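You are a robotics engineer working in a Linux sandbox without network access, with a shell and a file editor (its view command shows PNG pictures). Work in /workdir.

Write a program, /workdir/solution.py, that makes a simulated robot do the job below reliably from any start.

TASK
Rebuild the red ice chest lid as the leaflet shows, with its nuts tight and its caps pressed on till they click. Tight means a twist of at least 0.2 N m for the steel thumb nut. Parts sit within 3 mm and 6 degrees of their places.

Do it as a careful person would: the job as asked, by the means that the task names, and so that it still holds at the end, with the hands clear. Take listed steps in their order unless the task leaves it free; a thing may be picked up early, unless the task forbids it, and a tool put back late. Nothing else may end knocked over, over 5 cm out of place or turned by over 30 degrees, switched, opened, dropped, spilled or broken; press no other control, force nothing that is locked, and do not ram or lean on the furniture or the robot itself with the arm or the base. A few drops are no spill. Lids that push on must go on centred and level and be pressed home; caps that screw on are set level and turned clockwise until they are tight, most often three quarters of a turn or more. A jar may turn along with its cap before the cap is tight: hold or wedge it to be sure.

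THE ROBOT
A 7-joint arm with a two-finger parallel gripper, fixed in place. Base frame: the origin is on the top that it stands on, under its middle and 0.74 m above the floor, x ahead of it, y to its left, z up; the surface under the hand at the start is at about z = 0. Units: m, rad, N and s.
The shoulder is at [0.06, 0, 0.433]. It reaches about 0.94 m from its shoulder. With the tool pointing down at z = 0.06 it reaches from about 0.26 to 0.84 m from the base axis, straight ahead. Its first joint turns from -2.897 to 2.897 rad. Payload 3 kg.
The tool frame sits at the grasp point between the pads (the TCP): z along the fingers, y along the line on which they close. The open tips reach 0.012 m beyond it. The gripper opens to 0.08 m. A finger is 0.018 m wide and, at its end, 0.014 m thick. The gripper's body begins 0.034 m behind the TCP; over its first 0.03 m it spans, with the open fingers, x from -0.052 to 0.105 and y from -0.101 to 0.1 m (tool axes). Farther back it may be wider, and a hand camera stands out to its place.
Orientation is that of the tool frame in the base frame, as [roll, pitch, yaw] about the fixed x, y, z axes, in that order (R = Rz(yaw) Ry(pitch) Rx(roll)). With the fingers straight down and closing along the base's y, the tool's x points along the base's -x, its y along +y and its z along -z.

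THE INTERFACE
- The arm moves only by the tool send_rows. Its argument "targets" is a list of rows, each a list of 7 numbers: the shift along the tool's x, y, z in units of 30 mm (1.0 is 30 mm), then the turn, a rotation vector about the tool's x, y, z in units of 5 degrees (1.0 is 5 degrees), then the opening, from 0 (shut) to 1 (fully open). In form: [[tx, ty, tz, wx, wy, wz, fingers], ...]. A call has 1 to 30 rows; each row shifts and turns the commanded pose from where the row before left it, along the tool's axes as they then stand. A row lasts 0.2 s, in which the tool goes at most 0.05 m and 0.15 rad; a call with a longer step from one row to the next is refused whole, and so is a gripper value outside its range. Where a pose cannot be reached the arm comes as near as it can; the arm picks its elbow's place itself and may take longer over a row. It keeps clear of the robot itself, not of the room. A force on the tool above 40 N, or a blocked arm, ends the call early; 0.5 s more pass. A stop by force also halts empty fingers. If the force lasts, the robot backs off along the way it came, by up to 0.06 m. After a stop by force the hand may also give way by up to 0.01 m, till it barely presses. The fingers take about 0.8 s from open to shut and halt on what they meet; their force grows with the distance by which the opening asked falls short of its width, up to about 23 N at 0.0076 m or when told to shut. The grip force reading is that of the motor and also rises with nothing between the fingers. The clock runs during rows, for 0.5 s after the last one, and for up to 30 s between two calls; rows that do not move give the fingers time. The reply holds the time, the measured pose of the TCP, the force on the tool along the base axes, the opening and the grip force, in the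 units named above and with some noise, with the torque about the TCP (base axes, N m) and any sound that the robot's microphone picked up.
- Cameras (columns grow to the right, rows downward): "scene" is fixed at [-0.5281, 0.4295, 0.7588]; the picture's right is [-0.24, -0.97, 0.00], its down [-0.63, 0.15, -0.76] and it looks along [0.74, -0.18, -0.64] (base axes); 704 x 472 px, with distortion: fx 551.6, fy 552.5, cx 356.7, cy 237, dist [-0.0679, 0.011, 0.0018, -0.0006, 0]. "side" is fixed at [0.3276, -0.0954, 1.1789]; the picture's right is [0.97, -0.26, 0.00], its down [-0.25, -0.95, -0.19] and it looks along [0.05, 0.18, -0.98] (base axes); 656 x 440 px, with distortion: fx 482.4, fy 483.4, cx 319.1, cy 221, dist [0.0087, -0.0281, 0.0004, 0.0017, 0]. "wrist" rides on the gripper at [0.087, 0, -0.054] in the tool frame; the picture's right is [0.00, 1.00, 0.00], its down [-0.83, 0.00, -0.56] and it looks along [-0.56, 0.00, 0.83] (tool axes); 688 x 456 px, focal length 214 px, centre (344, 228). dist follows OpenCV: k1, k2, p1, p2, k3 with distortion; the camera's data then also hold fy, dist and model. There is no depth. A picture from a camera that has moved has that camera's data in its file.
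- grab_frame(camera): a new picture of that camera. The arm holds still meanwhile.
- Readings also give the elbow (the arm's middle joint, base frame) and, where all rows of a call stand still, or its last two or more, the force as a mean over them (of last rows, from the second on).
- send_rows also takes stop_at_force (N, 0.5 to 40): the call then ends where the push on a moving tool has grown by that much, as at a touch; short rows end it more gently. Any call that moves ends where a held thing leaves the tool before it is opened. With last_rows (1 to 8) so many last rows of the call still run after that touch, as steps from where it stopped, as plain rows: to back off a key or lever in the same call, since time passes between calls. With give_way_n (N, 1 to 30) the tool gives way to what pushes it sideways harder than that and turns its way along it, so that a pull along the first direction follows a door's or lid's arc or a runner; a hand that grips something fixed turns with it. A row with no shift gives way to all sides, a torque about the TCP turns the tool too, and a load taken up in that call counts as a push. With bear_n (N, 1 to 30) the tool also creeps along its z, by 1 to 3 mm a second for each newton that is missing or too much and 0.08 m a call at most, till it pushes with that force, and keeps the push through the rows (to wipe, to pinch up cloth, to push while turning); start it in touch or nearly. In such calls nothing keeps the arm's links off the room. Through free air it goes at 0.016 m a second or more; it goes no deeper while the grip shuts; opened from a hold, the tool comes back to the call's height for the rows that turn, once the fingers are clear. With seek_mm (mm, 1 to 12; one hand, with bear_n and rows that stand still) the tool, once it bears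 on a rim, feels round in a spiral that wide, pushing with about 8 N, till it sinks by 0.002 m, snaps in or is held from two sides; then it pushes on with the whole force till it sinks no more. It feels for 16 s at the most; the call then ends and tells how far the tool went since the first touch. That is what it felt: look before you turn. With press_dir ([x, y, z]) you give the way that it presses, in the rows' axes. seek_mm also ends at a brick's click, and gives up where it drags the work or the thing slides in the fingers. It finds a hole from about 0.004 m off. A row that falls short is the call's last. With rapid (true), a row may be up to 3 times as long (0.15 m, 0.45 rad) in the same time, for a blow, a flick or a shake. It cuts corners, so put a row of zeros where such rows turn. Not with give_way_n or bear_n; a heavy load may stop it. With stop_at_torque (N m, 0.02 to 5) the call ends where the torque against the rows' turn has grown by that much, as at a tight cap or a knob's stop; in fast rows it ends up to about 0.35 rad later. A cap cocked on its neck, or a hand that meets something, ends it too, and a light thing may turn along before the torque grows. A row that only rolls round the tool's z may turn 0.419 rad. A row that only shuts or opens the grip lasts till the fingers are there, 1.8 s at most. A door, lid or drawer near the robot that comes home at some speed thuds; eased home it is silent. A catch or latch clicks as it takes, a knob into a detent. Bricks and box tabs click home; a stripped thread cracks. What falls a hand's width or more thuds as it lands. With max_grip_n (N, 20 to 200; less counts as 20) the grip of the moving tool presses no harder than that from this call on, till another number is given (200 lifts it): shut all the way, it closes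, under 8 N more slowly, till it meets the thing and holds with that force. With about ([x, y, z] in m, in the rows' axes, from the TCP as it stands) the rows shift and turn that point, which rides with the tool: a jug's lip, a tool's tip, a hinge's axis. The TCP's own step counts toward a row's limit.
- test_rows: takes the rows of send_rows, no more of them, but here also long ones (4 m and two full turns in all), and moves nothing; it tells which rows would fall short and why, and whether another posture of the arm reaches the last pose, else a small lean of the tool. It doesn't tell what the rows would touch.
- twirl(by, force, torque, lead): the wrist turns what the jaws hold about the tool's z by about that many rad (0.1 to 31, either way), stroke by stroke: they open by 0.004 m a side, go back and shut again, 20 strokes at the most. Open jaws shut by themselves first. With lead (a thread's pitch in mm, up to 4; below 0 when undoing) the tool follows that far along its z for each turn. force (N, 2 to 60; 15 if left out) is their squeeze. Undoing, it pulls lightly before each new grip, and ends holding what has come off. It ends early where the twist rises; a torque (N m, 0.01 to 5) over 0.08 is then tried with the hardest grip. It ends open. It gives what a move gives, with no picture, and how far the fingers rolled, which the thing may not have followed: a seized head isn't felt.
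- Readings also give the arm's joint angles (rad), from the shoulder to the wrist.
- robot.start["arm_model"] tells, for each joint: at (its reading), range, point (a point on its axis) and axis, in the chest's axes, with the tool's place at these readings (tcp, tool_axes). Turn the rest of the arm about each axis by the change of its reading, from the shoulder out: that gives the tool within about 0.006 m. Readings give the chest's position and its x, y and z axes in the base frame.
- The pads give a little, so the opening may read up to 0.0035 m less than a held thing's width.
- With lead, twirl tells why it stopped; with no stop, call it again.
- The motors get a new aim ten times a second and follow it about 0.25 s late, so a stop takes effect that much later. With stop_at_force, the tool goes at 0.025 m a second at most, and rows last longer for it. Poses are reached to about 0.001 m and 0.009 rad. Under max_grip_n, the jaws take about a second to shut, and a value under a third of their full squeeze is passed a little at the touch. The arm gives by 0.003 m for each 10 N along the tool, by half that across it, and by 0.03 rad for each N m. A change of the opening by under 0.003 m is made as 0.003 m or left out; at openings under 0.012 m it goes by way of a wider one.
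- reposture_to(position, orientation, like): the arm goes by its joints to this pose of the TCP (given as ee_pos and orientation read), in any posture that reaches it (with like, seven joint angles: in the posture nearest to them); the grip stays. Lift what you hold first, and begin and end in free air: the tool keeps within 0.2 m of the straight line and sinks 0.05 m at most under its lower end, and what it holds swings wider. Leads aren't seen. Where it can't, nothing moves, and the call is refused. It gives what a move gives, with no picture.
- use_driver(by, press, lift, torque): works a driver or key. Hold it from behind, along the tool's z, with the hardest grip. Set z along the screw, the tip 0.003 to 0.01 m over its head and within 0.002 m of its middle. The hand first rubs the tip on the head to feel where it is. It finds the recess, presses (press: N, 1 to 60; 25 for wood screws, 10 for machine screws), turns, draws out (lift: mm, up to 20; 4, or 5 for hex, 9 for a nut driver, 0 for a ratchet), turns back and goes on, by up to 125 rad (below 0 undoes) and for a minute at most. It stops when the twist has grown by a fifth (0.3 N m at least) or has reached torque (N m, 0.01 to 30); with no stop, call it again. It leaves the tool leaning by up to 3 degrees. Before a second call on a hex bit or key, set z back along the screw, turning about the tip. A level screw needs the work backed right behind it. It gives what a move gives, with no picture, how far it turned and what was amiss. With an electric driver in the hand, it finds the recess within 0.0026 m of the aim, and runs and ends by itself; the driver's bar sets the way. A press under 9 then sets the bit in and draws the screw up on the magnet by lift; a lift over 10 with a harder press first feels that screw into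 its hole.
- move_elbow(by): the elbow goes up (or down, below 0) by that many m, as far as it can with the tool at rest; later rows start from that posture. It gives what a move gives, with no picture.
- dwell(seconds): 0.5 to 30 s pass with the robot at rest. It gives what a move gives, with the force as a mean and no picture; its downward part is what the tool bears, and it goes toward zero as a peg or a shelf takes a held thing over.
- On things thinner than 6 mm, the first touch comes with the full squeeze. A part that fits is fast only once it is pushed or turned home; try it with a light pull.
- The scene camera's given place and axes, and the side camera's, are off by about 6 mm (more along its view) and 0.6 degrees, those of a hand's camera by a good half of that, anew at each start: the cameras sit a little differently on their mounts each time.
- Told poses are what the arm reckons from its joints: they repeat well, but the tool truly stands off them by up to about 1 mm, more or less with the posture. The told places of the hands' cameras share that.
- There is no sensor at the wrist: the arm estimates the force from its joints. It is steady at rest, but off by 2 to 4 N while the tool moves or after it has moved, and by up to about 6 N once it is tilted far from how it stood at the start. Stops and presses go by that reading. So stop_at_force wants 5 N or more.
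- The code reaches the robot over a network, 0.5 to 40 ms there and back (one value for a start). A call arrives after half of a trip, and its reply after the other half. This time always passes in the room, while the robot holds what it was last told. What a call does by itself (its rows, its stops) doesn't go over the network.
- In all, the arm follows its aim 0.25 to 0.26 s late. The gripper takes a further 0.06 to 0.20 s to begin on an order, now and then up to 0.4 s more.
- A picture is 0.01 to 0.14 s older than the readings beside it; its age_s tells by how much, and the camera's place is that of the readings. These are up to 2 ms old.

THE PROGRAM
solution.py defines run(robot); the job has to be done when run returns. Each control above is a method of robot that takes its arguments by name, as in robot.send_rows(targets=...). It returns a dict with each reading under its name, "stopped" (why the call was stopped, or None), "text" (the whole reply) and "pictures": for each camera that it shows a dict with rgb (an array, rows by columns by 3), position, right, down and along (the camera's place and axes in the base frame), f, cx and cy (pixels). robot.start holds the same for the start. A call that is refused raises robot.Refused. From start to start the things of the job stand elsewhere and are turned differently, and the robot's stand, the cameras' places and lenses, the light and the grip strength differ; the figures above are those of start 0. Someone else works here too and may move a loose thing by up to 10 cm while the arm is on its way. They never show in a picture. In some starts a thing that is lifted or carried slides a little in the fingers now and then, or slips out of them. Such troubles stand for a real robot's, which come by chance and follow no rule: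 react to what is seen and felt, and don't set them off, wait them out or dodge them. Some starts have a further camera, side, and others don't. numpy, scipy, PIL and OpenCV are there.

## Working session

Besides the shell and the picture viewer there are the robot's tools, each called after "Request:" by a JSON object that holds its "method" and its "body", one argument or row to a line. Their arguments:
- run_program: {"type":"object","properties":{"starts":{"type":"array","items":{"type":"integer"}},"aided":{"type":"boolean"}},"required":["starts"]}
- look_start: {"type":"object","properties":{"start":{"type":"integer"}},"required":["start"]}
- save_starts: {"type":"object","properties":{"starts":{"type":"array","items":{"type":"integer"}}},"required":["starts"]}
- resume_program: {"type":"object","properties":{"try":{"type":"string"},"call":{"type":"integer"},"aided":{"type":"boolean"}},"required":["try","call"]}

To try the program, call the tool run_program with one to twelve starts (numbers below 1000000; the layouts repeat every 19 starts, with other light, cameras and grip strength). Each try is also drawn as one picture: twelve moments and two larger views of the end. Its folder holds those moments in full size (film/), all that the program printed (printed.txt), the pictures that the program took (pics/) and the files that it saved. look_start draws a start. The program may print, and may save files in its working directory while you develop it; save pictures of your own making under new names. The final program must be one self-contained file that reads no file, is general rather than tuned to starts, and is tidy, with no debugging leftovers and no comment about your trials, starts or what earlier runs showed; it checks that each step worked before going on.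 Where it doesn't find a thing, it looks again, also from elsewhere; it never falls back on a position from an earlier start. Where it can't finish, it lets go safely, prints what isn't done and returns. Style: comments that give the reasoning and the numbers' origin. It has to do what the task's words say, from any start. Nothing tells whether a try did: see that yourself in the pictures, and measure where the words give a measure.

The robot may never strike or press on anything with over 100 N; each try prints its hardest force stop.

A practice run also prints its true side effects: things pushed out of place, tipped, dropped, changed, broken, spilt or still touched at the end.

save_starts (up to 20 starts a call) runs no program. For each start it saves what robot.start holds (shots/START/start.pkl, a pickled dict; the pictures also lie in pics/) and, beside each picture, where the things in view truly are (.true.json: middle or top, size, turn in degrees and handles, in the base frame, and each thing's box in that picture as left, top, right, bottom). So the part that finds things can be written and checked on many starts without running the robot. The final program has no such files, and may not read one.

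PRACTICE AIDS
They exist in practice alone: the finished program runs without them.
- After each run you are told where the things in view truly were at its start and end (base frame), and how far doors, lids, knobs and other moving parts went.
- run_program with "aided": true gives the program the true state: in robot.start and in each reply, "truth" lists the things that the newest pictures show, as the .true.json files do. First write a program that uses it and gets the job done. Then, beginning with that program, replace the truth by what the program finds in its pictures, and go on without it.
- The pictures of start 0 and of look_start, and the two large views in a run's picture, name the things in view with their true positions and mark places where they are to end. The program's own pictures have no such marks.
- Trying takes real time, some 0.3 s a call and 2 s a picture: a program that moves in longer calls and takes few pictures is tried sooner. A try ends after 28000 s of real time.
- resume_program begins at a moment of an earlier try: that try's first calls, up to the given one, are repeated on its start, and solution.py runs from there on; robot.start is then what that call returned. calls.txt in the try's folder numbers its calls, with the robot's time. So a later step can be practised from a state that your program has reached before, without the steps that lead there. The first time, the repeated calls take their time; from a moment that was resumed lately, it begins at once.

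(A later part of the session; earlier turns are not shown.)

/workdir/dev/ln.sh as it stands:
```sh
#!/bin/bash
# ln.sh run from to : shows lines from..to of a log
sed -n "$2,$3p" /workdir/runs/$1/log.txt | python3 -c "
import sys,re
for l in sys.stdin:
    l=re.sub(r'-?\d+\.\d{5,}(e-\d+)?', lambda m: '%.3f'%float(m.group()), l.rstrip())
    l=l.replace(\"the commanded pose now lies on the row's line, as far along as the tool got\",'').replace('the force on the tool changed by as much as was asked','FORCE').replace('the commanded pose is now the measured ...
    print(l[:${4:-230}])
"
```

Request:
{"method": "run_program", "body": {
  "starts": [76,77,80,81,82,83,84,86,88,89,91,92],
  "aided": true
}}

```text
start 76: the program ran to its end; ended at 3377 s after 1897 calls; force stops 0; side effects: none; picture: runs/024_start76/film.png
truly, at the start (base frame, m): long foam block middle [0.357, 0.441, 0.015], turned 79.0 degrees; short foam block middle [0.079, 0.428, 0.015], turned 89.0 degrees; short foam block middle [0.541, 0.407, 0.015], turned -114.0 degrees; long foam block middle [0.184, 0.431, 0.015], turned 80.0 degrees; lid liner middle [-0.087, 0.325, 0.016], turned 77.0 degrees; hinge leaf middle [0.406, 0.233, 0.006], turned 52.0 degrees; hinge leaf middle [0.615, 0.243, 0.006], turned -177.0 degrees; latch catch middle [0.648, 0.434, 0.008], turned 145.0 degrees; steel thumb nut middle [0.475, 0.162, 0.009], turned -116.0 degrees; steel thumb nut middle [0.362, -0.013, 0.009], turned 170.0 degrees; steel thumb nut middle [0.321, 0.13, 0.009], turned 109.0 degrees; press cap middle [0.59, 0.133, 0.009], turned -41.0 degrees; press cap middle [0.488, 0.491, 0.009], turned -64.0 degrees; press cap middle [0.479, 0.337, 0.009], turned 142.0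 degrees; press cap middle [0.222, 0.059, 0.009], turned -100.0 degrees; lid leaflet middle [0.194, 0.589, 0.133], turned 0.0 degrees
truly, at the end (base frame, m): long foam block middle [0.511, 0.25, 0.015], turned 60.0 degrees; short foam block middle [0.079, 0.428, 0.015], turned 89.0 degrees; short foam block middle [0.541, 0.407, 0.015], turned -114.0 degrees; long foam block middle [0.122, 0.256, 0.032], turned -180.0 degrees; lid liner middle [-0.087, 0.325, 0.016], turned 77.0 degrees; hinge leaf middle [0.406, 0.233, 0.006], turned 52.0 degrees; hinge leaf middle [0.615, 0.243, 0.006], turned -177.0 degrees; latch catch middle [0.648, 0.434, 0.008], turned 145.0 degrees; steel thumb nut middle [0.475, 0.162, 0.009], turned -116.0 degrees; steel thumb nut middle [0.362, -0.013, 0.009], turned 170.0 degrees; steel thumb nut middle [0.321, 0.13, 0.009], turned 109.0 degrees; press cap middle [0.59, 0.133, 0.009], turned -41.0 degrees; press cap middle [0.488, 0.491, 0.009], turned -64.0 degrees; press cap middle [0.479, 0.337, 0.009], turned 142.0 degrees; press cap middle [0.222, 0.059, 0.009], turned -100.0 degrees; lid shell middle [0.21, 0.259, 0.022], turned 0.0 degrees
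the long foam stands 9 mm off its seat; trying again
the long foam's seat is out of reach; trying again
the long foam's seat is out of reach; trying again
the long foam slipped out of the fingers; trying again
the long foam's seat is out of reach; trying again
the long foam's seat is out of reach; trying again
the long foam's seat is out of reach; trying again
the long foam's seat is out of reach; trying again
the long foam's seat is out of reach; trying again
the long foam's seat is out of reach; trying again
Stopped, because the long foam's seat is out of reach. Not done: long foam, short foam, short foam, long foam, hinge, hinge, latch, nut, nut, nut, liner, cap, cap, cap, cap.

start 77: the program ran to its end; ended at 1112 s after 695 calls; force stops 1, the hardest at 40 N; side effects: none; picture: runs/024_start77/film.png
truly, at the start (base frame, m): long foam block middle [0.297, -0.432, 0.015], turned 104.0 degrees; short foam block middle [0.562, -0.426, 0.015], turned 52.0 degrees; short foam block middle [0.089, -0.339, 0.015], turned 168.0 degrees; long foam block middle [0.44, -0.455, 0.015], turned -100.0 degrees; lid liner middle [0.665, -0.207, 0.016], turned -82.0 degrees; hinge leaf middle [0.168, -0.351, 0.006], turned -118.0 degrees; hinge leaf middle [0.202, -0.432, 0.006], turned -23.0 degrees; latch catch middle [0.123, -0.461, 0.008], turned 94.0 degrees; steel thumb nut middle [0.024, -0.517, 0.009], turned -73.0 degrees; steel thumb nut middle [0.153, -0.176, 0.009], turned 125.0 degrees; steel thumb nut middle [0.172, -0.065, 0.009], turned 107.0 degrees; press cap middle [0.239, -0.001, 0.009], turned -6.0 degrees; press cap middle [0.238, -0.115, 0.009], turned -51.0 degrees; press cap middle [0.139, -0.251, 0.009], turned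 -85.0 degrees; press cap middle [-0.037, -0.28, 0.009], turned -124.0 degrees; lid leaflet middle [0.384, -0.598, 0.133], turned 180.0 degrees
truly, at the end (base frame, m): long foam block middle [0.479, -0.262, 0.023], turned 179.0 degrees; short foam block middle [0.42, -0.26, 0.023], turned -1.0 degrees; short foam block middle [0.361, -0.258, 0.023], turned 179.0 degrees; long foam block middle [0.303, -0.257, 0.023], turned 179.0 degrees; lid liner middle [0.39, -0.259, 0.042], turned 179.0 degrees; hinge leaf middle [0.473, -0.347, 0.032], turned 179.0 degrees; hinge leaf middle [0.304, -0.343, 0.032], turned 178.0 degrees; latch catch middle [0.392, -0.172, 0.034], turned 178.0 degrees; steel thumb nut middle [0.473, -0.339, 0.043], turned -36.0 degrees; steel thumb nut middle [0.303, -0.335, 0.043], turned -128.0 degrees; steel thumb nut middle [0.392, -0.183, 0.043], turned 21.0 degrees; press cap middle [0.26, -0.289, 0.039], turned 173.0 degrees; press cap middle [0.262, -0.225, 0.039], turned -7.0 degrees; press cap middle [0.518, -0.295, 0.039], turned 47.0 degrees; press cap middle [0.52, -0.231, 0.039], turned -35.0 degrees; lid shell middle [0.39, -0.26, 0.022], turned 179.0 degrees
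a move with the nut was stopped: out of reach; trying again
the liner slipped out of the fingers; trying again
The lid is rebuilt.

start 80: the program ran to its end; ended at 1283 s after 765 calls; force stops 0; side effects: none; picture: runs/024_start80/film.png
truly, at the start (base frame, m): long foam block middle [0.318, -0.429, 0.015], turned -82.0 degrees; short foam block middle [0.543, -0.402, 0.015], turned 96.0 degrees; short foam block middle [0.137, -0.324, 0.015], turned -103.0 degrees; long foam block middle [0.435, -0.432, 0.015], turned -121.0 degrees; lid liner middle [0.671, -0.233, 0.016], turned -99.0 degrees; hinge leaf middle [0.375, -0.066, 0.006], turned -27.0 degrees; hinge leaf middle [0.254, 0.042, 0.006], turned -132.0 degrees; latch catch middle [0.034, -0.212, 0.008], turned -153.0 degrees; steel thumb nut middle [0.121, -0.243, 0.009], turned 44.0 degrees; steel thumb nut middle [0.225, -0.417, 0.009], turned 73.0 degrees; steel thumb nut middle [0.045, -0.146, 0.009], turned 43.0 degrees; press cap middle [0.207, -0.334, 0.009], turned 38.0 degrees; press cap middle [0.301, -0.038, 0.009], turned -18.0 degrees; press cap middle [0.071, -0.397, 0.009], turned 58.0 degrees; press cap middle [0.047, -0.445, 0.009], turned 121.0 degrees; lid leaflet middle [0.38, -0.596, 0.133], turned -180.0 degrees
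truly, at the end (base frame, m): long foam block middle [0.302, -0.258, 0.023], turned -2.0 degrees; short foam block middle [0.361, -0.259, 0.023], turned 179.0 degrees; short foam block middle [0.42, -0.261, 0.023], turned -1.0 degrees; long foam block middle [0.479, -0.262, 0.023], turned 179.0 degrees; lid liner middle [0.391, -0.259, 0.042], turned -1.0 degrees; hinge leaf middle [0.474, -0.347, 0.032], turned 180.0 degrees; hinge leaf middle [0.304, -0.343, 0.032], turned 179.0 degrees; latch catch middle [0.393, -0.172, 0.034], turned 178.0 degrees; steel thumb nut middle [0.304, -0.335, 0.043], turned 143.0 degrees; steel thumb nut middle [0.474, -0.338, 0.043], turned 84.0 degrees; steel thumb nut middle [0.391, -0.183, 0.043], turned -33.0 degrees; press cap middle [0.262, -0.225, 0.039], turned 52.0 degrees; press cap middle [0.26, -0.29, 0.04], turned -169.0 degrees; press cap middle [0.52, -0.23, 0.039], turned 118.0 degrees; press cap middle [0.518, -0.294, 0.039], turned -176.0 degrees; lid shell middle [0.39, -0.26, 0.022], turned 179.0 degrees
the latch is not where it was seen; trying again
the nut slipped out of the fingers; trying again
the cap is not where it was seen; trying again
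The lid is rebuilt.

start 81: the program ran to its end; ended at 933 s after 656 calls; force stops 0; side effects: relid nut2 is still touched; picture: runs/024_start81/film.png
truly, at the start (base frame, m): long foam block middle [0.378, 0.252, 0.015], turned 41.0 degrees; short foam block middle [0.196, 0.422, 0.015], turned 154.0 degrees; short foam block middle [0.313, -0.003, 0.015], turned 152.0 degrees; long foam block middle [0.266, 0.307, 0.015], turned 58.0 degrees; lid liner middle [-0.011, 0.311, 0.016], turned 48.0 degrees; hinge leaf middle [0.286, -0.091, 0.006], turned 49.0 degrees; hinge leaf middle [0.432, -0.172, 0.006], turned 73.0 degrees; latch catch middle [0.437, 0.13, 0.008], turned -36.0 degrees; steel thumb nut middle [0.436, -0.024, 0.009], turned -161.0 degrees; steel thumb nut middle [0.373, 0.092, 0.009], turned 54.0 degrees; steel thumb nut middle [0.171, -0.055, 0.009], turned -87.0 degrees; press cap middle [0.38, -0.032, 0.009], turned -51.0 degrees; press cap middle [0.565, 0.075, 0.009], turned 4.0 degrees; press cap middle [0.393, -0.092, 0.009], turned 7.0 degrees; press cap middle [0.48, 0.073, 0.009], turned 147.0 degrees; lid leaflet middle [0.425, 0.411, 0.133], turned -45.0 degrees
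truly, at the end (base frame, m): long foam block middle [0.528, -0.08, 0.023], turned 39.0 degrees; short foam block middle [0.574, -0.044, 0.023], turned 39.0 degrees; short foam block middle [0.62, -0.006, 0.023], turned -141.0 degrees; long foam block middle [0.666, 0.031, 0.023], turned 39.0 degrees; lid liner middle [-0.011, 0.311, 0.016], turned 48.0 degrees; hinge leaf middle [0.609, 0.095, 0.032], turned 39.0 degrees; hinge leaf middle [0.477, -0.011, 0.032], turned 39.0 degrees; latch catch middle [0.652, -0.092, 0.034], turned 39.0 degrees; steel thumb nut middle [0.615, 0.089, 0.043], turned 173.0 degrees; steel thumb nut middle [0.482, -0.017, 0.043], turned 17.0 degrees; steel thumb nut middle [0.205, -0.075, 0.059], turned -87.0 degrees; press cap middle [0.38, -0.032, 0.009], turned -51.0 degrees; press cap middle [0.404, 0.049, 0.009], turned 4.0 degrees; press cap middle [0.393, -0.092, 0.009], turned 7.0 degrees; press cap middle [0.48, 0.073, 0.009], turned 147.0 degrees; lid shell middle [0.597, -0.024, 0.022], turned 39.0 degrees
the fingers did not get down to the nut; trying again
the fingers did not get down to the nut; trying again
there is no free spot for the nut; trying again
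there is no free spot for the nut; trying again
there is no free spot for the nut; trying again
there is no free spot for the nut; trying again
there is no free spot for the nut; trying again
there is no free spot for the nut; trying again
there is no free spot for the nut; trying again
there is no free spot for the nut; trying again
Stopped, because there is no free spot for the nut. Not done: nut, liner, cap, cap, cap, cap, the lid back in its nest.
The hand could not withdraw: there is no free spot for the nut.

start 82: the program ran to its end; ended at 1516 s after 1074 calls; force stops 3, the hardest at 40 N; side effects: none; picture: runs/024_start82/film.png
truly, at the start (base frame, m): long foam block middle [0.415, 0.007, 0.015], turned -2.0 degrees; short foam block middle [0.408, 0.234, 0.015], turned 1.0 degrees; short foam block middle [0.422, -0.101, 0.015], turned -2.0 degrees; long foam block middle [0.415, 0.127, 0.015], turned -3.0 degrees; lid liner middle [0.25, 0.371, 0.016], turned -15.0 degrees; hinge leaf middle [0.447, -0.268, 0.006], turned 66.0 degrees; hinge leaf middle [0.319, -0.208, 0.006], turned 71.0 degrees; latch catch middle [0.568, -0.25, 0.008], turned 177.0 degrees; steel thumb nut middle [0.193, -0.12, 0.009], turned -8.0 degrees; steel thumb nut middle [0.139, -0.279, 0.009], turned -56.0 degrees; steel thumb nut middle [0.491, -0.097, 0.009], turned 72.0 degrees; press cap middle [0.23, -0.235, 0.009], turned 125.0 degrees; press cap middle [0.309, -0.135, 0.009], turned 72.0 degrees; press cap middle [0.266, -0.118, 0.009], turned -98.0 degrees; press cap middle [0.355, -0.098, 0.009], turned 134.0 degrees; lid leaflet middle [0.576, 0.157, 0.133], turned -87.0 degrees
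truly, at the end (base frame, m): long foam block middle [0.259, 0.178, 0.023], turned 90.0 degrees; short foam block middle [0.259, 0.06, 0.023], turned -90.0 degrees; short foam block middle [0.259, 0.119, 0.023], turned 90.0 degrees; long foam block middle [0.259, 0.0, 0.023], turned -90.0 degrees; lid liner middle [0.259, 0.089, 0.042], turned -90.0 degrees; hinge leaf middle [0.345, 0.174, 0.032], turned -90.0 degrees; hinge leaf middle [0.345, 0.004, 0.032], turned -90.0 degrees; latch catch middle [0.172, 0.089, 0.034], turned -91.0 degrees; steel thumb nut middle [0.183, 0.089, 0.043], turned 36.0 degrees; steel thumb nut middle [0.337, 0.174, 0.043], turned -104.0 degrees; steel thumb nut middle [0.337, 0.004, 0.043], turned 100.0 degrees; press cap middle [0.228, 0.218, 0.039], turned -144.0 degrees; press cap middle [0.228, -0.04, 0.039], turned 101.0 degrees; press cap middle [0.292, -0.04, 0.039], turned -173.0 degrees; press cap middle [0.292, 0.218, 0.039], turned -172.0 degrees; lid shell middle [0.26, 0.089, 0.022], turned -90.0 degrees
the hinge is not where it was seen; trying again
the liner slipped out of the fingers; trying again
the cap slipped out of the fingers; trying again
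The lid is rebuilt.

start 83: the program ran to its end; ended at 1163 s after 839 calls; force stops 3, the hardest at 40 N; side effects: none; picture: runs/024_start83/film.png
truly, at the start (base frame, m): long foam block middle [0.429, -0.098, 0.015], turned -88.0 degrees; short foam block middle [0.43, 0.183, 0.015], turned 94.0 degrees; short foam block middle [0.417, -0.174, 0.015], turned 147.0 degrees; long foam block middle [0.422, 0.036, 0.015], turned -103.0 degrees; lid liner middle [0.223, 0.264, 0.016], turned -10.0 degrees; hinge leaf middle [0.169, -0.215, 0.006], turned 123.0 degrees; hinge leaf middle [0.311, -0.405, 0.006], turned -64.0 degrees; latch catch middle [0.521, -0.285, 0.008], turned -37.0 degrees; steel thumb nut middle [0.192, -0.42, 0.009], turned 42.0 degrees; steel thumb nut middle [0.186, -0.337, 0.009], turned 124.0 degrees; steel thumb nut middle [0.386, -0.379, 0.009], turned 69.0 degrees; press cap middle [0.251, -0.19, 0.009], turned 177.0 degrees; press cap middle [0.206, -0.278, 0.009], turned -97.0 degrees; press cap middle [0.286, -0.327, 0.009], turned -63.0 degrees; press cap middle [-0.011, -0.143, 0.009], turned -1.0 degrees; lid leaflet middle [0.592, -0.01, 0.133], turned -90.0 degrees
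truly, at the end (base frame, m): long foam block middle [0.259, -0.1, 0.023], turned 90.0 degrees; short foam block middle [0.259, -0.041, 0.023], turned -89.0 degrees; short foam block middle [0.259, 0.018, 0.023], turned -90.0 degrees; long foam block middle [0.259, 0.077, 0.023], turned 90.0 degrees; lid liner middle [0.259, -0.01, 0.042], turned 90.0 degrees; hinge leaf middle [0.345, -0.095, 0.032], turned -90.0 degrees; hinge leaf middle [0.345, 0.074, 0.032], turned -90.0 degrees; latch catch middle [0.172, -0.01, 0.034], turned -90.0 degrees; steel thumb nut middle [0.337, -0.096, 0.043], turned -65.0 degrees; steel thumb nut middle [0.183, -0.011, 0.043], turned -26.0 degrees; steel thumb nut middle [0.337, 0.074, 0.043], turned -99.0 degrees; press cap middle [0.228, -0.14, 0.039], turned -33.0 degrees; press cap middle [0.227, 0.118, 0.039], turned 159.0 degrees; press cap middle [0.291, 0.118, 0.039], turned 178.0 degrees; press cap middle [0.292, -0.14, 0.039], turned -46.0 degrees; lid shell middle [0.26, -0.011, 0.022], turned -90.0 degrees
the hinge is not where it was seen; trying again
The lid is rebuilt.

start 84: the program ran to its end; ended at 1061 s after 736 calls; force stops 0; side effects: none; picture: runs/024_start84/film.png
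truly, at the start (base frame, m): long foam block middle [0.594, -0.006, 0.015], turned 60.0 degrees; short foam block middle [0.415, 0.194, 0.015], turned -28.0 degrees; short foam block middle [0.62, -0.106, 0.015], turned 133.0 degrees; long foam block middle [0.532, 0.092, 0.015], turned 28.0 degrees; lid liner middle [0.235, 0.197, 0.016], turned 49.0 degrees; hinge leaf middle [0.761, -0.117, 0.006], turned -124.0 degrees; hinge leaf middle [0.301, -0.206, 0.006], turned 69.0 degrees; latch catch middle [0.688, -0.142, 0.008], turned -47.0 degrees; steel thumb nut middle [0.817, -0.06, 0.009], turned -1.0 degrees; steel thumb nut middle [0.577, -0.275, 0.009], turned -18.0 degrees; steel thumb nut middle [0.753, -0.268, 0.009], turned -151.0 degrees; press cap middle [0.57, -0.187, 0.009], turned 149.0 degrees; press cap middle [0.61, -0.345, 0.009], turned -75.0 degrees; press cap middle [0.771, -0.042, 0.009], turned 51.0 degrees; press cap middle [0.539, -0.305, 0.009], turned 179.0 degrees; lid shell middle [0.403, -0.035, 0.022], turned -45.0 degrees
truly, at the end (base frame, m): long foam block middle [0.34, 0.029, 0.023], turned -45.0 degrees; short foam block middle [0.381, -0.013, 0.023], turned -45.0 degrees; short foam block middle [0.424, -0.054, 0.023], turned 135.0 degrees; long foam block middle [0.465, -0.096, 0.023], turned 135.0 degrees; lid liner middle [0.402, -0.034, 0.042], turned 135.0 degrees; hinge leaf middle [0.523, -0.034, 0.032], turned -45.0 degrees; hinge leaf middle [0.403, 0.087, 0.032], turned -45.0 degrees; latch catch middle [0.34, -0.096, 0.033], turned -47.0 degrees; steel thumb nut middle [0.348, -0.089, 0.043], turned -43.0 degrees; steel thumb nut middle [0.397, 0.08, 0.043], turned 23.0 degrees; steel thumb nut middle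 [0.517, -0.04, 0.043], turned -164.0 degrees; press cap middle [0.334, 0.08, 0.04], turned 179.0 degrees; press cap middle [0.471, -0.148, 0.039], turned -61.0 degrees; press cap middle [0.517, -0.103, 0.039], turned 36.0 degrees; press cap middle [0.289, 0.034, 0.039], turned -31.0 degrees; lid shell middle [0.403, -0.034, 0.022], turned -45.0 degrees
The lid is rebuilt.

start 86: the program ran to its end; ended at 1057 s after 678 calls; force stops 3, the hardest at 40 N; side effects: none; picture: runs/024_start86/film.png
truly, at the start (base frame, m): long foam block middle [0.552, -0.597, 0.015], turned 84.0 degrees; short foam block middle [0.4, -0.209, 0.015], turned -6.0 degrees; short foam block middle [0.192, -0.555, 0.015], turned -174.0 degrees; long foam block middle [0.428, -0.315, 0.015], turned -13.0 degrees; lid liner middle [0.326, -0.054, 0.016], turned 2.0 degrees; hinge leaf middle [0.434, -0.66, 0.006], turned 102.0 degrees; hinge leaf middle [0.387, -0.568, 0.006], turned 154.0 degrees; latch catch middle [0.428, -0.453, 0.008], turned -84.0 degrees; steel thumb nut middle [0.28, -0.685, 0.009], turned -23.0 degrees; steel thumb nut middle [0.291, -0.51, 0.009], turned -67.0 degrees; steel thumb nut middle [0.066, -0.37, 0.009], turned 44.0 degrees; press cap middle [0.13, -0.573, 0.009], turned 70.0 degrees; press cap middle [0.103, -0.297, 0.009], turned 145.0 degrees; press cap middle [0.084, -0.596, 0.009], turned -153.0 degrees; press cap middle [0.141, -0.492, 0.009], turned 71.0 degrees; lid leaflet middle [0.593, -0.32, 0.133], turned -91.0 degrees
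truly, at the end (base frame, m): long foam block middle [0.26, -0.4, 0.023], turned -91.0 degrees; short foam block middle [0.261, -0.341, 0.023], turned 89.0 degrees; short foam block middle [0.262, -0.282, 0.023], turned -91.0 degrees; long foam block middle [0.262, -0.223, 0.023], turned 89.0 degrees; lid liner middle [0.261, -0.31, 0.042], turned -91.0 degrees; hinge leaf middle [0.344, -0.396, 0.032], turned -90.0 degrees; hinge leaf middle [0.346, -0.227, 0.032], turned -91.0 degrees; latch catch middle [0.173, -0.31, 0.034], turned -91.0 degrees; steel thumb nut middle [0.183, -0.309, 0.043], turned -53.0 degrees; steel thumb nut middle [0.336, -0.396, 0.043], turned -85.0 degrees; steel thumb nut middle [0.338, -0.226, 0.043], turned 83.0 degrees; press cap middle [0.294, -0.182, 0.039], turned 115.0 degrees; press cap middle [0.291, -0.44, 0.039], turned 172.0 degrees; press cap middle [0.227, -0.439, 0.04], turned -139.0 degrees; press cap middle [0.23, -0.181, 0.039], turned -124.0 degrees; lid shell middle [0.26, -0.31, 0.022], turned -91.0 degrees
the fingers did not get down to the long foam; trying again
The lid is rebuilt.

start 88: the program ran to its end; ended at 3683 s after 1826 calls; force stops 0; side effects: none; picture: runs/024_start88/film.png
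truly, at the start (base frame, m): long foam block middle [0.544, 0.468, 0.015], turned 91.0 degrees; short foam block middle [0.139, 0.43, 0.015], turned -45.0 degrees; short foam block middle [0.329, 0.418, 0.015], turned 146.0 degrees; long foam block middle [0.228, 0.433, 0.015], turned -168.0 degrees; lid liner middle [-0.083, 0.332, 0.016], turned 95.0 degrees; hinge leaf middle [0.64, 0.32, 0.006], turned 66.0 degrees; hinge leaf middle [0.425, 0.168, 0.006], turned 152.0 degrees; latch catch middle [0.48, 0.343, 0.008], turned -91.0 degrees; steel thumb nut middle [0.429, 0.404, 0.009], turned -169.0 degrees; steel thumb nut middle [0.637, 0.407, 0.009], turned -113.0 degrees; steel thumb nut middle [0.402, 0.005, 0.009], turned -154.0 degrees; press cap middle [0.569, 0.344, 0.009], turned -59.0 degrees; press cap middle [0.441, 0.235, 0.009], turned -175.0 degrees; press cap middle [0.179, 0.121, 0.009], turned -9.0 degrees; press cap middle [0.509, 0.18, 0.009], turned -36.0 degrees; lid shell middle [0.21, 0.26, 0.022], turned 0.0 degrees
truly, at the end (base frame, m): long foam block middle [0.122, 0.259, 0.023], turned -179.0 degrees; short foam block middle [0.139, 0.43, 0.015], turned -45.0 degrees; short foam block middle [0.329, 0.418, 0.015], turned 146.0 degrees; long foam block middle [0.598, 0.207, 0.015], turned 151.0 degrees; lid liner middle [-0.083, 0.332, 0.016], turned 95.0 degrees; hinge leaf middle [0.64, 0.32, 0.006], turned 66.0 degrees; hinge leaf middle [0.425, 0.168, 0.006], turned 152.0 degrees; latch catch middle [0.48, 0.343, 0.008], turned -91.0 degrees; steel thumb nut middle [0.429, 0.404, 0.009], turned -169.0 degrees; steel thumb nut middle [0.637, 0.407, 0.009], turned -113.0 degrees; steel thumb nut middle [0.402, 0.005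, 0.009], turned -154.0 degrees; press cap middle [0.569, 0.344, 0.009], turned -59.0 degrees; press cap middle [0.441, 0.235, 0.009], turned -175.0 degrees; press cap middle [0.179, 0.121, 0.009], turned -9.0 degrees; press cap middle [0.509, 0.18, 0.009], turned -36.0 degrees; lid shell middle [0.21, 0.26, 0.022], turned 0.0 degrees
the long foam stands 9 mm off its seat; trying again
the long foam is not where it was seen; trying again
the long foam's seat is out of reach; trying again
the long foam's seat is out of reach; trying again
the long foam's seat is out of reach; trying again
the long foam's seat is out of reach; trying again
the long foam's seat is out of reach; trying again
the long foam's seat is out of reach; trying again
the long foam's seat is out of reach; trying again
the long foam slipped out of the fingers; trying again
Stopped, because the long foam slipped out of the fingers. Not done: long foam, short foam, short foam, long foam, hinge, hinge, latch, nut, nut, nut, liner, cap, cap, cap, cap.

start 89: the program ran to its end; ended at 1027 s after 647 calls; force stops 1, the hardest at 40 N; side effects: none; picture: runs/024_start89/film.png
truly, at the start (base frame, m): long foam block middle [0.641, -0.026, 0.015], turned 32.0 degrees; short foam block middle [0.462, 0.126, 0.015], turned 53.0 degrees; short foam block middle [0.721, -0.103, 0.015], turned 37.0 degrees; long foam block middle [0.547, 0.065, 0.015], turned 33.0 degrees; lid liner middle [0.248, 0.122, 0.016], turned 48.0 degrees; hinge leaf middle [0.401, -0.351, 0.006], turned -130.0 degrees; hinge leaf middle [0.87, -0.058, 0.006], turned 58.0 degrees; latch catch middle [0.819, -0.291, 0.008], turned -160.0 degrees; steel thumb nut middle [0.788, -0.154, 0.009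], turned -129.0 degrees; steel thumb nut middle [0.559, -0.269, 0.009], turned 23.0 degrees; steel thumb nut middle [0.678, -0.286, 0.009], turned -33.0 degrees; press cap middle [0.48, -0.319, 0.009], turned 49.0 degrees; press cap middle [0.525, -0.351, 0.009], turned 81.0 degrees; press cap middle [0.673, -0.218, 0.009], turned 131.0 degrees; press cap middle [0.599, -0.204, 0.009], turned -134.0 degrees; lid shell middle [0.438, -0.071, 0.022], turned -45.0 degrees
truly, at the end (base frame, m): long foam block middle [0.499, -0.134, 0.023], turned 134.0 degrees; short foam block middle [0.417, -0.049, 0.023], turned 134.0 degrees; short foam block middle [0.458, -0.091, 0.023], turned 134.0 degrees; long foam block middle [0.376, -0.007, 0.023], turned 134.0 degrees; lid liner middle [0.438, -0.07, 0.042], turned -46.0 degrees; hinge leaf middle [0.441, 0.051, 0.032], turned -46.0 degrees; hinge leaf middle [0.559, -0.072, 0.032], turned -46.0 degrees; latch catch middle [0.375, -0.13, 0.034], turned -46.0 degrees; steel thumb nut middle [0.383, -0.124, 0.043], turned -155.0 degrees; steel thumb nut middle [0.435, 0.044, 0.043], turned 39.0 degrees; steel thumb nut middle [0.553, -0.078, 0.043], turned -38.0 degrees; press cap middle [0.326, 0.0, 0.039], turned -179.0 degrees; press cap middle [0.372, 0.045, 0.039], turned 128.0 degrees; press cap middle [0.551, -0.141, 0.039], turned 131.0 degrees; press cap middle [0.505, -0.186, 0.039], turned -135.0 degrees; lid shell middle [0.438, -0.071, 0.022], turned -46.0 degrees
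The lid is rebuilt.

start 91: the program ran to its end; ended at 1214 s after 760 calls; force stops 1, the hardest at 40 N; side effects: none; picture: runs/024_start91/film.png
truly, at the start (base frame, m): long foam block middle [0.611, -0.031, 0.015], turned 44.0 degrees; short foam block middle [0.436, 0.14, 0.015], turned 36.0 degrees; short foam block middle [0.879, -0.098, 0.015], turned -174.0 degrees; long foam block middle [0.529, 0.087, 0.015], turned 51.0 degrees; lid liner middle [0.264, 0.145, 0.016], turned 37.0 degrees; hinge leaf middle [0.624, -0.232, 0.006], turned -82.0 degrees; hinge leaf middle [0.728, -0.284, 0.006], turned -37.0 degrees; latch catch middle [0.675, -0.123, 0.008], turned -68.0 degrees; steel thumb nut middle [0.558, -0.27, 0.009], turned 0.0 degrees; steel thumb nut middle [0.435, -0.359, 0.009], turned 109.0 degrees; steel thumb nut middle [0.597, -0.31, 0.009], turned -45.0 degrees; press cap middle [0.512, -0.413, 0.009], turned -53.0 degrees; press cap middle [0.773, -0.2, 0.009], turned 17.0 degrees; press cap middle [0.856, -0.187, 0.009], turned -100.0 degrees; press cap middle [0.766, -0.152, 0.009], turned 34.0 degrees; lid shell middle [0.438, -0.071, 0.022], turned -45.0 degrees
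truly, at the end (base frame, m): long foam block middle [0.378, -0.008, 0.023], turned -46.0 degrees; short foam block middle [0.459, -0.092, 0.023], turned 134.0 degrees; long foam block middle [0.5, -0.135, 0.023], turned 134.0 degrees; lid liner middle [0.439, -0.072, 0.042], turned 134.0 degrees; hinge leaf middle [0.442, 0.049, 0.032], turned -47.0 degrees; hinge leaf middle [0.559, -0.072, 0.032], turned -46.0 degrees; latch catch middle [0.376, -0.132, 0.034], turned -46.0 degrees; steel thumb nut middle [0.553, -0.078, 0.043], turned -6.0 degrees; steel thumb nut middle [0.435, 0.044, 0.043], turned 131.0 degrees; steel thumb nut middle [0.383, -0.125, 0.043], turned -53.0 degrees; press cap middle [0.326, -0.001, 0.039], turned 82.0 degrees; press cap middle [0.372, 0.044, 0.039], turned 45.0 degrees; press cap middle [0.551, -0.141, 0.039], turned -101.0 degrees; press cap middle [0.506, -0.186, 0.04], turned 17.0 degrees; lid shell middle [0.439, -0.071, 0.022], turned -46.0 degrees; lid leaflet middle [0.678, 0.137, 0.133], turned -45.0 degrees
the short foam is not where it was seen; trying again
the short foam slipped out of the fingers; trying again
The lid is rebuilt.

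start 92: the program ran to its end; ended at 4506 s after 2064 calls; force stops 1, the hardest at 40 N; side effects: none; picture: runs/024_start92/film.png
truly, at the start (base frame, m): long foam block middle [0.423, 0.382, 0.015], turned -95.0 degrees; short foam block middle [0.06, 0.411, 0.015], turned 119.0 degrees; short foam block middle [0.358, 0.448, 0.015], turned 80.0 degrees; long foam block middle [0.249, 0.439, 0.015], turned 72.0 degrees; lid liner middle [-0.068, 0.315, 0.016], turned 89.0 degrees; hinge leaf middle [0.582, 0.137, 0.006], turned 111.0 degrees; hinge leaf middle [0.599, 0.306, 0.006], turned 177.0 degrees; latch catch middle [0.525, 0.507, 0.008], turned -93.0 degrees; steel thumb nut middle [0.424, 0.123, 0.009], turned -37.0 degrees; steel thumb nut middle [0.591, 0.204, 0.009], turned 78.0 degrees; steel thumb nut middle [0.454, 0.317, 0.009], turned 8.0 degrees; press cap middle [0.411, 0.29, 0.009], turned -177.0 degrees; press cap middle [0.526, 0.34, 0.009], turned -37.0 degrees; press cap middle [0.648, 0.374, 0.009], turned -23.0 degrees; press cap middle [0.427, 0.24, 0.009], turned 111.0 degrees; lid shell middle [0.21, 0.26, 0.022], turned 0.0 degrees
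truly, at the end (base frame, m): long foam block middle [0.121, 0.262, 0.023], turned 0.0 degrees; short foam block middle [0.06, 0.411, 0.015], turned 119.0 degrees; short foam block middle [0.358, 0.448, 0.015], turned 80.0 degrees; long foam block middle [0.481, 0.415, 0.015], turned 60.0 degrees; lid liner middle [-0.068, 0.315, 0.016], turned 89.0 degrees; hinge leaf middle [0.582, 0.137, 0.006], turned 111.0 degrees; hinge leaf middle [0.599, 0.306, 0.006], turned 177.0 degrees; latch catch middle [0.525, 0.507, 0.008], turned -93.0 degrees; steel thumb nut middle [0.424, 0.123, 0.009], turned -37.0 degrees; steel thumb nut middle [0.591, 0.204, 0.009], turned 78.0 degrees; steel thumb nut middle [0.454, 0.317, 0.009], turned 8.0 degrees; press cap middle [0.411, 0.29, 0.009], turned -177.0 degrees; press cap middle [0.526, 0.34, 0.009], turned -37.0 degrees; press cap middle [0.648, 0.374, 0.009], turned -23.0 degrees; press cap middle [0.427, 0.24, 0.009], turned 111.0 degrees; lid shell middle [0.21, 0.261, 0.022], turned 0.0 degrees
the long foam stands 9 mm off its seat; trying again
the long foam's seat is out of reach; trying again
the long foam's seat is out of reach; trying again
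the long foam's seat is out of reach; trying again
the long foam's seat is out of reach; trying again
the long foam's seat is out of reach; trying again
the long foam's seat is out of reach; trying again
the long foam's seat is out of reach; trying again
the long foam's seat is out of reach; trying again
the long foam's seat is out of reach; trying again
Stopped, because the long foam's seat is out of reach. Not done: long foam, short foam, short foam, long foam, hinge, hinge, latch, nut, nut, nut, liner, cap, cap, cap, cap.
```

```bash
cd /workdir; grep -n "#" runs/024_start92/log.txt | grep -v "hardship" | sed -n 1,50p | cut -c1-200; s=$(grep -n "===== long" runs/024_start92/log.txt | head -1 | cut -d: -f1); bash dev/ln.sh 024_start92 $s $((s+62)) 200
```

```text
3:# study 0.97 266
6:# study 0.98 262
9:# study 0.98 235
12:# study 0.97 226
16:# study 0.98 236
21:# leaflet [ -2. 239.]
39:# listed [('liner', [-0.07, 0.316], 0.76), ('long foam', [0.422, 0.383], 0.88), ('short foam', [0.358, 0.449], 0.88), ('long foam', [0.248, 0.439], 0.86), ('short foam', [0.06, 0.412], 0.86), ('lat
45:# follow 0.92 529 [-0.24 -0.48] 0.05534111482866686
61:# ===== long foam cpu 24
62:# pick long foam at [212. 123.   0.] cost 1.0 price 0.3 lean 0  
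66:# inspect [('long foam', 0.84, 81), ('short foam', 0.69, 54)] [ 0.7  -0.76  0.  ]
70:# last look 0.97 67 [-0.8   0.14  0.  ]
87:# shell 0.89 149 [ 0.82  0.22  0.47 -0.4 ] [0.12 0.14 0.08 1.54]
92:# down [ 0.04 -0.66 11.  ]
97:# down [-0.06 -0.46  0.1 ]
98:# down [-0.06 -0.46  0.1 ]
99:# down [-0.06 -0.46  0.1 ]
108:# pressed [ 0.07 -0.1   8.9 ]
110:# pressed [ 0.07 -0.1   8.9 ]
114:##  the long foam stands 9 mm off its seat; trying again
121:# change [0.38 0.38 0.05] 0.4
128:# studied long foam [366.72 373.88  18.86] 0.27 tilt 94.51649242899605
129:# change [0.13 0.28 0.04] 0.35
137:# studied long foam [122.53 270.51  43.31] 0.47 tilt 78.70623933362144
138:# change [0.09 0.23 0.03] 0.31
147:# studied long foam [ 82.51 242.67  45.27] 0.49 tilt 79.7481844171509
154:# spot [0.41 0.44 0.02] 0.41
161:# studied long foam [410.35 445.4   45.79] 0.34 tilt 91.24634714907275
162:# no long foam can be reached
163:# pick long foam at [ 38. 179.   0.] cost 4.9 price 4.8 lean 15 rough 
167:# inspect [('long foam', 0.9, 86), ('short foam', 0.68, 53)] [ 0.94 -0.46  0.  ]
171:# last look 0.72 64 [ 0.12 -0.56  0.  ]
197:# spot [0.48 0.41 0.02] 0.56
204:# studied long foam [478.24 412.39  15.25] 0.77 tilt 0.0
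205:# pick long foam at [268.11 152.81   0.  ] cost 4.6 price 4.5 lean 10 rough 
209:# inspect [('long foam', 0.99, 95)] [ 0.15 -0.22  0.  ]
213:# last look 0.86 70 [ 0.27 -0.09  0.  ]
235:# spot [0.48 0.41 0.02] 0.56
242:# studied long foam [479.84 414.75  14.65] 0.96 tilt 0.4755728515744324
243:# pick long foam at [269.64 155.18   0.  ] cost 4.6 price 4.5 lean 10 rough 
247:# inspect [('long foam', 0.99, 95)] [ 0.27 -0.29  0.  ]
251:# last look 0.99 79 [ 0.58 -0.29  0.  ]
273:# spot [0.48 0.41 0.02] 0.55
280:# studied long foam [481.73 414.66  14.71] 0.96 tilt 0.5881841820126229
281:# pick long foam at [271.54 155.09   0.  ] cost 4.6 price 4.5 lean 10 rough 
285:# inspect [('long foam', 1.0, 96)] [ 0.16 -0.41  0.  ]
289:# last look 0.95 79 [ 0.44 -0.24  0.  ]
311:# spot [0.48 0.41 0.02] 0.56
318:# studied long foam [479.71 415.93  14.79] 0.97 tilt 0.7263082248495294
319:# pick long foam at [269.57 156.36   0.  ] cost 4.6 price 4.5 lean 10 rough 
# ===== long foam cpu 24
# pick long foam at [212. 123.   0.] cost 1.0 price 0.3 lean 0
38 t78 rows [0,0,0,0,0,0,55.0,1] -> [0.2425,0.3178,0.1482] F [0.16,-2.72,-3.49] T [0.21,0.14,-0.01] op 0.055 0.1
39 t80 repo [0.442,0.38,0.104] -> [0.4421,0.38,0.1039] F [-0.9,1.2,-1.0] T [-0.36,-0.11,0.13] op 0.055 0.1 q [0.78,0.6,0,2.2,-0.01,0.34,-2.22]
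40 grab_frame pic 14
# inspect [('long foam',0.84,81),('short foam',0.69,54)] [ 0.7  -0.76  0.  ]
41 t81 rows [0.8,-0.3,40,0,0,-2.8,55.0,2] -> [0.4426,0.3807,0.0643] F [-0.9,-0.1,-0.1] T [-0.02,-0.07,0.15] op 0.055 0.1
42 t83 rows [0,0,35.0,0,0,0,55.0,2] 6 -> [0.4426,0.3809,0.0292] F [-0.4,-1.3,-0.6] T [0.14,-0.08,0.26] op 0.055 0.1
43 grab_frame pic 15
# last look 0.97 67 [-0.8   0.14  0.  ]
44 t85 rows [0,0,0,0,0,0,0,1] 22 -> [0.4429,0.3802,0.0295] F [-0.5,-1.28,-0.02] T [-0.09,-0.07,0.02] op 0.0272 12.5
45 t86 rows [0,0,-50,0,0,0,0,3] -> [0.4427,0.3804,0.0789] F [-0.7,0.3,-0.8] T [-0.11,0.05,0.0] op 0.0253 16.9
   inhand [ 1.5  0.  -0.4] yaw -0.1 tilt 1
46 t92 rows [-271.9,-119.2,-42.7,0.1,0.3,-94.8,0,18] -> [0.1555,0.2995,0.121] F [0.6,-0.3,-0.1] T [0.07,0.25,0.13] op 0.0253 16.7
   inhand [ 2.7 -0.5  1.7] yaw 0.2 tilt 3
47 t92 repo [0.156,0.3,0.121] -> [0.1555,0.2996,0.121] F [-0.2,-0.5,-0.9] T [0.01,-0.02,0.14] op 0.0253 16.8 q [1.16,0.28,-0.06,2.88,-0.67,-0.03,-2.94]
   inhand [ 2.6 -0.4  1.7] yaw 0.3 tilt 3
48 t94 repo [0.156,0.3,0.121] -> [0.1559,0.3003,0.1207] F [1.7,-1.5,-0.9] T [0.04,0.19,-0.03] op 0.0253 16.7 q [1.21,0.28,-0.07,2.9,-0.5,-0.04,-3.08]
   inhand [1.9 0.2 1.5] yaw 0.3 tilt 3
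49 t95 repo [0.156,0.3,0.121] -> [0.1561,0.2999,0.1207] F [-0.2,-1.5,-0.6] T [0.08,0.08,-0.01] op 0.0253 16.5 q [1.24,0.27,-0.05,2.92,-0.28,-0.05,-3.24]
   inhand [ 2.3 -0.   1.4] yaw 0.3 tilt 3
50 t96 rows [0,0.1,30,0,0,0,0,2] -> [0.1557,0.3004,0.0905] F [0.4,-0.6,-0.6] T [-0.05,-0.01,0.1] op 0.0253 16.5
   inhand [ 1.8 -0.6  2.2] yaw 0.3 tilt 3
51 t99 rows [-20.1,-34.6,28.0,0,0,0,0,5] 15 -> [0.1216,0.2795,0.0635] F [-1.3,-0.7,-2.4] T [-0.01,-0.11,0.1] op 0.0253 17.7
   inhand [ 1.7 -0.5  2.2] yaw 0.3 tilt 3
52 grab_frame pic 16
# shell 0.89 149 [ 0.82  0.22  0.47 -0.4 ] [0.12 0.14 0.08 1.54]
53 t100 rows [0.2,0.8,3.5,0,0,0,0,1] -> [0.1218,0.2798,0.0592] F [-0.4,0,-2.5] T [0.05,-0.13,0.16] op 0.0253 17.2
   inhand [2.4 0.3 2. ] yaw 0.3 tilt 3
54 t101 rows [0,0,18.5,0,0,0,0,7] 6 -> [0.1219,0.2797,0.052] F [-0.6,-1.4,-3.0] T [0.09,-0.05,0.14] op 0.0253 17.9 <<stopped in row 5: FORCE; >>
   inhand [ 2.5 -0.8  1.7] yaw 0.3 tilt 3
# down [ 0.04 -0.66 11.  ]
55 t102 rows [0,0,-2.0,0,0,0,0,1] -> [0.122,0.2798,0.054] F [-0.7,-1.1,-3.4] T [-0.01,0.01,0.01] op 0.0253 16.0
   inhand [2.4 0.1 1.7] yaw 0.3 tilt 3
56 t104 rows [0,0,13.0,0,0,0,0,5] 10 -> [0.1218,0.2799,0.0411] F [-1.1,-3.7,-2.0] T [0.36,-0.08,0.1] op 0.0253 16.8
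   inhand [2.3 0.3 1.9] yaw 0.3 tilt 3
# down [-0.06 -0.46  0.1 ]
# down [-0.06 -0.46  0.1 ]
# down [-0.06 -0.46  0.1 ]
57 t104 rows [0,0,-1.2,0,0,0,0,1] -> [0.1218,0.2798,0.0421] F [-0.7,-3.0,-2.4] T [0.38,-0.01,-0.03] op 0.0253 17.1
   inhand [ 2.4 -0.7  1.8] yaw 0.3 tilt 3
58 t105 rows [0,0,0,0,0,0,47.0,1] -> [0.1218,0.2798,0.042] F [-0.69,-2.91,-2.35] T [0.36,-0.02,-0.03] op 0.0473 0.0
   inhand [ 2.4 -0.7  4.7] yaw 0.3 tilt 0
59 t106 rows [0,0,-20.3,0,0,0,47.0,1] -> [0.122,0.2802,0.0623] F [-0.1,0.4,-1.5] T [-0.18,-0.03,-0.15] op 0.0473 0.1
60 t108 rows [0,0,0,0,0,0,20,1] -> [0.1219,0.2802,0.0622] F [-0.09,0.43,-1.54] T [-0.17,-0.02,-0.16] op 0.0208 0.0
61 t108 rows [-15.2,0,0,0,0,0,20,1] -> [0.122,0.2651,0.0624] F [-1.2,-1.1,-0.6] T [0.02,0.06,0.03] op 0.0208 0.0
62 t110 rows [0,0,14.0,0,0,0,20,7] 6 -> [0.1219,0.2651,0.0594] F [-1.1,-0.1,0.5] T [0,-0.15,0.11] op 0.0208 0.1
# pressed [ 0.07 -0.1   8.9 ]
63 t111 rows [0,0,1.0,0,0,0,20,1] 8.4 -> [0.1219,0.2651,0.0594] F [-1.0,-0.2,0.5] T [-0.01,-0.17,0.13] op 0.0208 0.1
# pressed [ 0.07 -0.1   8.9 ]
64 t112 rows [15.2,0,-15.0,0,0,0,20,2] -> [0.1218,0.2803,0.074] F [-1.2,1.1,-1.5] T [-0.05,-0.37,0.11] op 0.0208 0.0
65 t113 rows [0,0,0,0,0,0,49.0,1] -> [0.1216,0.2804,0.0739] F [-0.7,0.83,-1.1] T [-0.07,-0.34,0.09] op 0.0488 0.1
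66 t115 rows [19.8,33.8,-28.5,0,0,0,49.0,4] -> [0.1556,0.2997,0.1025] F [1.8,-0.2,-2.6] T [-0.01,0.23,-0.01] op 0.0488 0.1
##  the long foam stands 9 mm off its seat; trying again
67 t116 rows [0,0,0,0,0,0,80,1] -> [0.1556,0.2997,0.1024] F [1.67,-0.29,-2.51] T [-0.03,0.23,-0.03] op 0.0798 0.0
68 t116 rows [0,0,0,0,0,0,80,1] -> [0.1556,0.2997,0.1024] F [1.69,-0.3,-2.51] T [0,0.24,-0.03] op 0.0798 0.1
69 t121 repo [0.21,0.398,0.109] -> [0.2101,0.3982,0.1095] F [-1.4,-1.5,-3.2] T [0.17,-0.28,0.07] op 0.0798 0.0 q [1.34,0.63,-0.06,2.09,-0.17,1.1,-0.16]
70 grab_frame pic 17
71 t126 repo [0.243,0.318,0.148] -> [0.2421,0.3182,0.148] F [-0.7,-1.2,-1.7] T [-0.01,0.08,-0.05] op 0.0798 0.1 q [1.08,0.27,-0.03,2.58,0.01,0.64,-3.15]
72 grab_frame pic 18
# change [0.38 0.38 0.05] 0.4
73 t128 repo [0.346,0.324,0.138] -> [0.3463,0.3237,0.138] F [-1.7,-2.0,-2.2] T [0.02,-0.17,0.03] op 0.0798 0.1 q [0.87,0.34,-0.02,2.59,0.04,0.21,-3.37]
74 grab_frame pic 19
```

```bash
cd /workdir; grep -n "#" runs/024_start76/log.txt | grep -v "hardship" | sed -n 8,45p | cut -c1-200;  grep -n "#" runs/024_start88/log.txt | grep -v "hardship" | sed -n 8,45p | cut -c1-200; grep -h hardship runs/024_start{76,88,92}/log.txt runs/023_start9/log.txt | tr '\n' ' '
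```

```text
48:# follow 0.93 524 [ 0.04 -0.32] -0.020072087755658413
64:# ===== long foam cpu 23
65:# pick long foam at [-26. 172.   0.] cost 3.6 price 2.3 lean 0  
69:# inspect [('long foam', 1.0, 96), ('short foam', 0.74, 58)] [-0.62 -0.4   0.  ]
73:# last look 0.97 84 [-0.77 -0.15  0.  ]
90:# shell 0.88 156 [ 0.02 -0.36  0.62  1.97] [0.13 0.13 0.09 1.35]
95:# down [0.56 1.37 3.66]
100:# down [1.16 0.37 1.06]
101:# down [1.16 0.37 1.06]
102:# down [1.16 0.37 1.06]
111:# pressed [ 0.69 -0.11  9.  ]
113:# pressed [ 0.69 -0.11  9.  ]
117:##  the long foam stands 9 mm off its seat; trying again
124:# change [0.11 0.24 0.03] 0.4
132:# studied long foam [122.96 253.01  35.45] 0.51 tilt 4.148578876178137
133:# change [0.16 0.28 0.05] 0.39
140:# studied long foam [165.67 282.92  41.11] 0.43 tilt 9.116468682368188
141:# change [0.08 0.19 0.03] 0.34
151:# studied long foam [ 72.68 186.54  62.39] 0.63 tilt 21.56011650732371
152:# no long foam can be reached
153:# pick long foam at [146. 182.   0.] cost 5.3 price 4.8 lean 15 rough 
158:# inspect [('long foam', 0.9, 86), ('short foam', 0.68, 53)] [ 0.12 -0.75  0.  ]
162:# last look 0.84 74 [-0.94  0.64  0.  ]
186:# spot [0.51 0.25 0.02] 0.54
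193:# studied long foam [511.23 248.85  14.98] 0.95 tilt 0.2640260252851194
194:# pick long foam at [300.82 -10.99   0.  ] cost 4.6 price 4.5 lean 10 rough 
198:# inspect [('long foam', 0.99, 95)] [-0.18 -0.61  0.  ]
202:# last look 0.96 85 [ 0.38 -0.05  0.  ]
224:# spot [0.51 0.25 0.02] 0.55
231:# studied long foam [511.08 252.04  15.25] 0.86 tilt 0.361861864742672
232:# pick long foam at [300.65  -7.79   0.  ] cost 4.6 price 4.5 lean 10 rough 
236:# inspect [('long foam', 1.0, 96)] [-0.17 -0.39  0.  ]
240:# last look 0.92 86 [ 0.36 -0.26  0.  ]
262:# spot [0.51 0.25 0.02] 0.55
269:# studied long foam [510.13 251.83  15.25] 0.82 tilt 0.0
270:# pick long foam at [299.71  -7.99   0.  ] cost 4.6 price 4.5 lean 10 rough 
274:# inspect [('long foam', 0.99, 95)] [ 0.01 -0.2   0.  ]
278:# last look 0.93 81 [ 0.15 -0.23  0.  ]
49:# follow 0.94 537 [ 0.02 -0.59] -0.008078783292053058
65:# no nut can be reached
66:# ===== long foam cpu 26
67:# pick long foam at [334. 207.   0.] cost 1.0 price 0.3 lean 0  
71:# inspect [('long foam', 0.99, 95), ('short foam', 0.73, 57)] [0.24 0.73 0.  ]
75:# last look 0.95 60 [-0.56 -0.25  0.  ]
92:# shell 0.9 147 [0.44 0.44 0.34 0.43] [0.11 0.13 0.07 1.5 ]
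97:# down [-0.44  0.14  0.8 ]
98:# down [-0.44  0.14  0.8 ]
99:# down [-0.44  0.14  0.8 ]
100:# down [-0.44  0.14  0.8 ]
109:# pressed [-0.77  0.11  8.8 ]
111:# pressed [-0.77  0.01  8.8 ]
115:##  the long foam stands 9 mm off its seat; trying again
122:# change [0.11 0.26 0.03] 0.37
130:# studied long foam [122.91 262.38  45.56] 0.49 tilt 82.79038229479748
131:# change [0.16 0.3  0.05] 0.35
139:# studied long foam [163.53 298.99  41.22] 0.46 tilt 1.7472548643779444
140:# change [0.08 0.2  0.03] 0.29
149:# studied long foam [ 80.01 206.55  51.64] 0.39 tilt 41.8348459655166
150:# pick long foam at [-102.53    1.51   43.64] cost 8.9 price 1.1 lean 28 rough awry
155:# inspect [('long foam', 0.25, 22)] [ 0.06 -1.37  0.  ]
156:##  the long foam is not where it was seen; trying again
163:# change [0.13 0.27 0.04] 0.35
170:# studied long foam [123.48 267.16  42.24] 0.49 tilt 78.26167383792415
171:# change [0.09 0.22 0.03] 0.31
180:# studied long foam [ 82.77 222.54  41.97] 0.57 tilt 80.3961810709968
188:# listed []
189:# no long foam can be reached
190:# pick long foam at [ 18. 173.   0.] cost 4.7 price 4.5 lean 10 rough 
194:# inspect [('long foam', 0.95, 91), ('short foam', 0.76, 59)] [0.34 0.2  0.  ]
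198:# last look 0.65 52 [-0.08  0.17  0.  ]
224:# spot [0.6  0.2  0.02] 0.54
231:# studied long foam [600.89 206.14  15.08] 0.98 tilt 0.5298906803393881
232:# pick long foam at [390.48 -55.22   0.  ] cost 4.7 price 4.5 lean 10 rough 
236:# inspect [('long foam', 0.99, 95)] [-0.15  0.01  0.  ]
240:# last look 0.91 62 [0.29 0.22 0.  ]
262:# spot [0.6  0.21 0.02] 0.54
# hardship long foam 0.8 # hardship short foam 0.6 # hardship short foam 0.3 # hardship long foam 0.2 # hardship hinge 0.1 # hardship hinge 0.5 # hardship latch 2.6 # hardship nut 0.3 # hardship nut 0.3 # hardship nut 2.3 # hardship liner 1.0 # hardship cap 2.2 # hardship cap 0.6 # hardship cap 0.1 # hardship cap 0.1 # hardship long foam 0.9 # hardship short foam 0.6 # hardship short foam 0.3 # hardship long foam 0.2 # hardship hinge 0.1 # hardship hinge 0.5 # hardship latch 2.6 # hardship nut 0.3 # hardship nut 0.3 # hardship nut 2.3 # hardship liner 1.0 # hardship cap 2.2 # hardship cap 0.6 # hardship cap 0.1 # hardship cap 0.1 # hardship long foam 0.9 # hardship short foam 0.6 # hardship short foam 0.3 # hardship long foam 0.2 # hardship hinge 0.1 # hardship hinge 0.5 # hardship latch 2.6 # hardship nut 0.3 # hardship nut 0.3 # hardship nut 2.3 # hardship liner 1.0 # hardship cap 2.2 # hardship cap 0.6 # hardship cap 0.1 # hardship cap 0.1 # hardship long foam 1.1 # hardship short foam 0.6 # hardship short foam 0.3 # hardship long foam 0.2 # hardship hinge 0.3 # hardship hinge 0.6 # hardship latch 2.5 # hardship nut 0.4 # hardship nut 0.4 # hardship nut 2.2 # hardship liner 1.1 # hardship cap 2.1 # hardship cap 0.8 # hardship cap 0.2 # hardship cap 0.1 
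```

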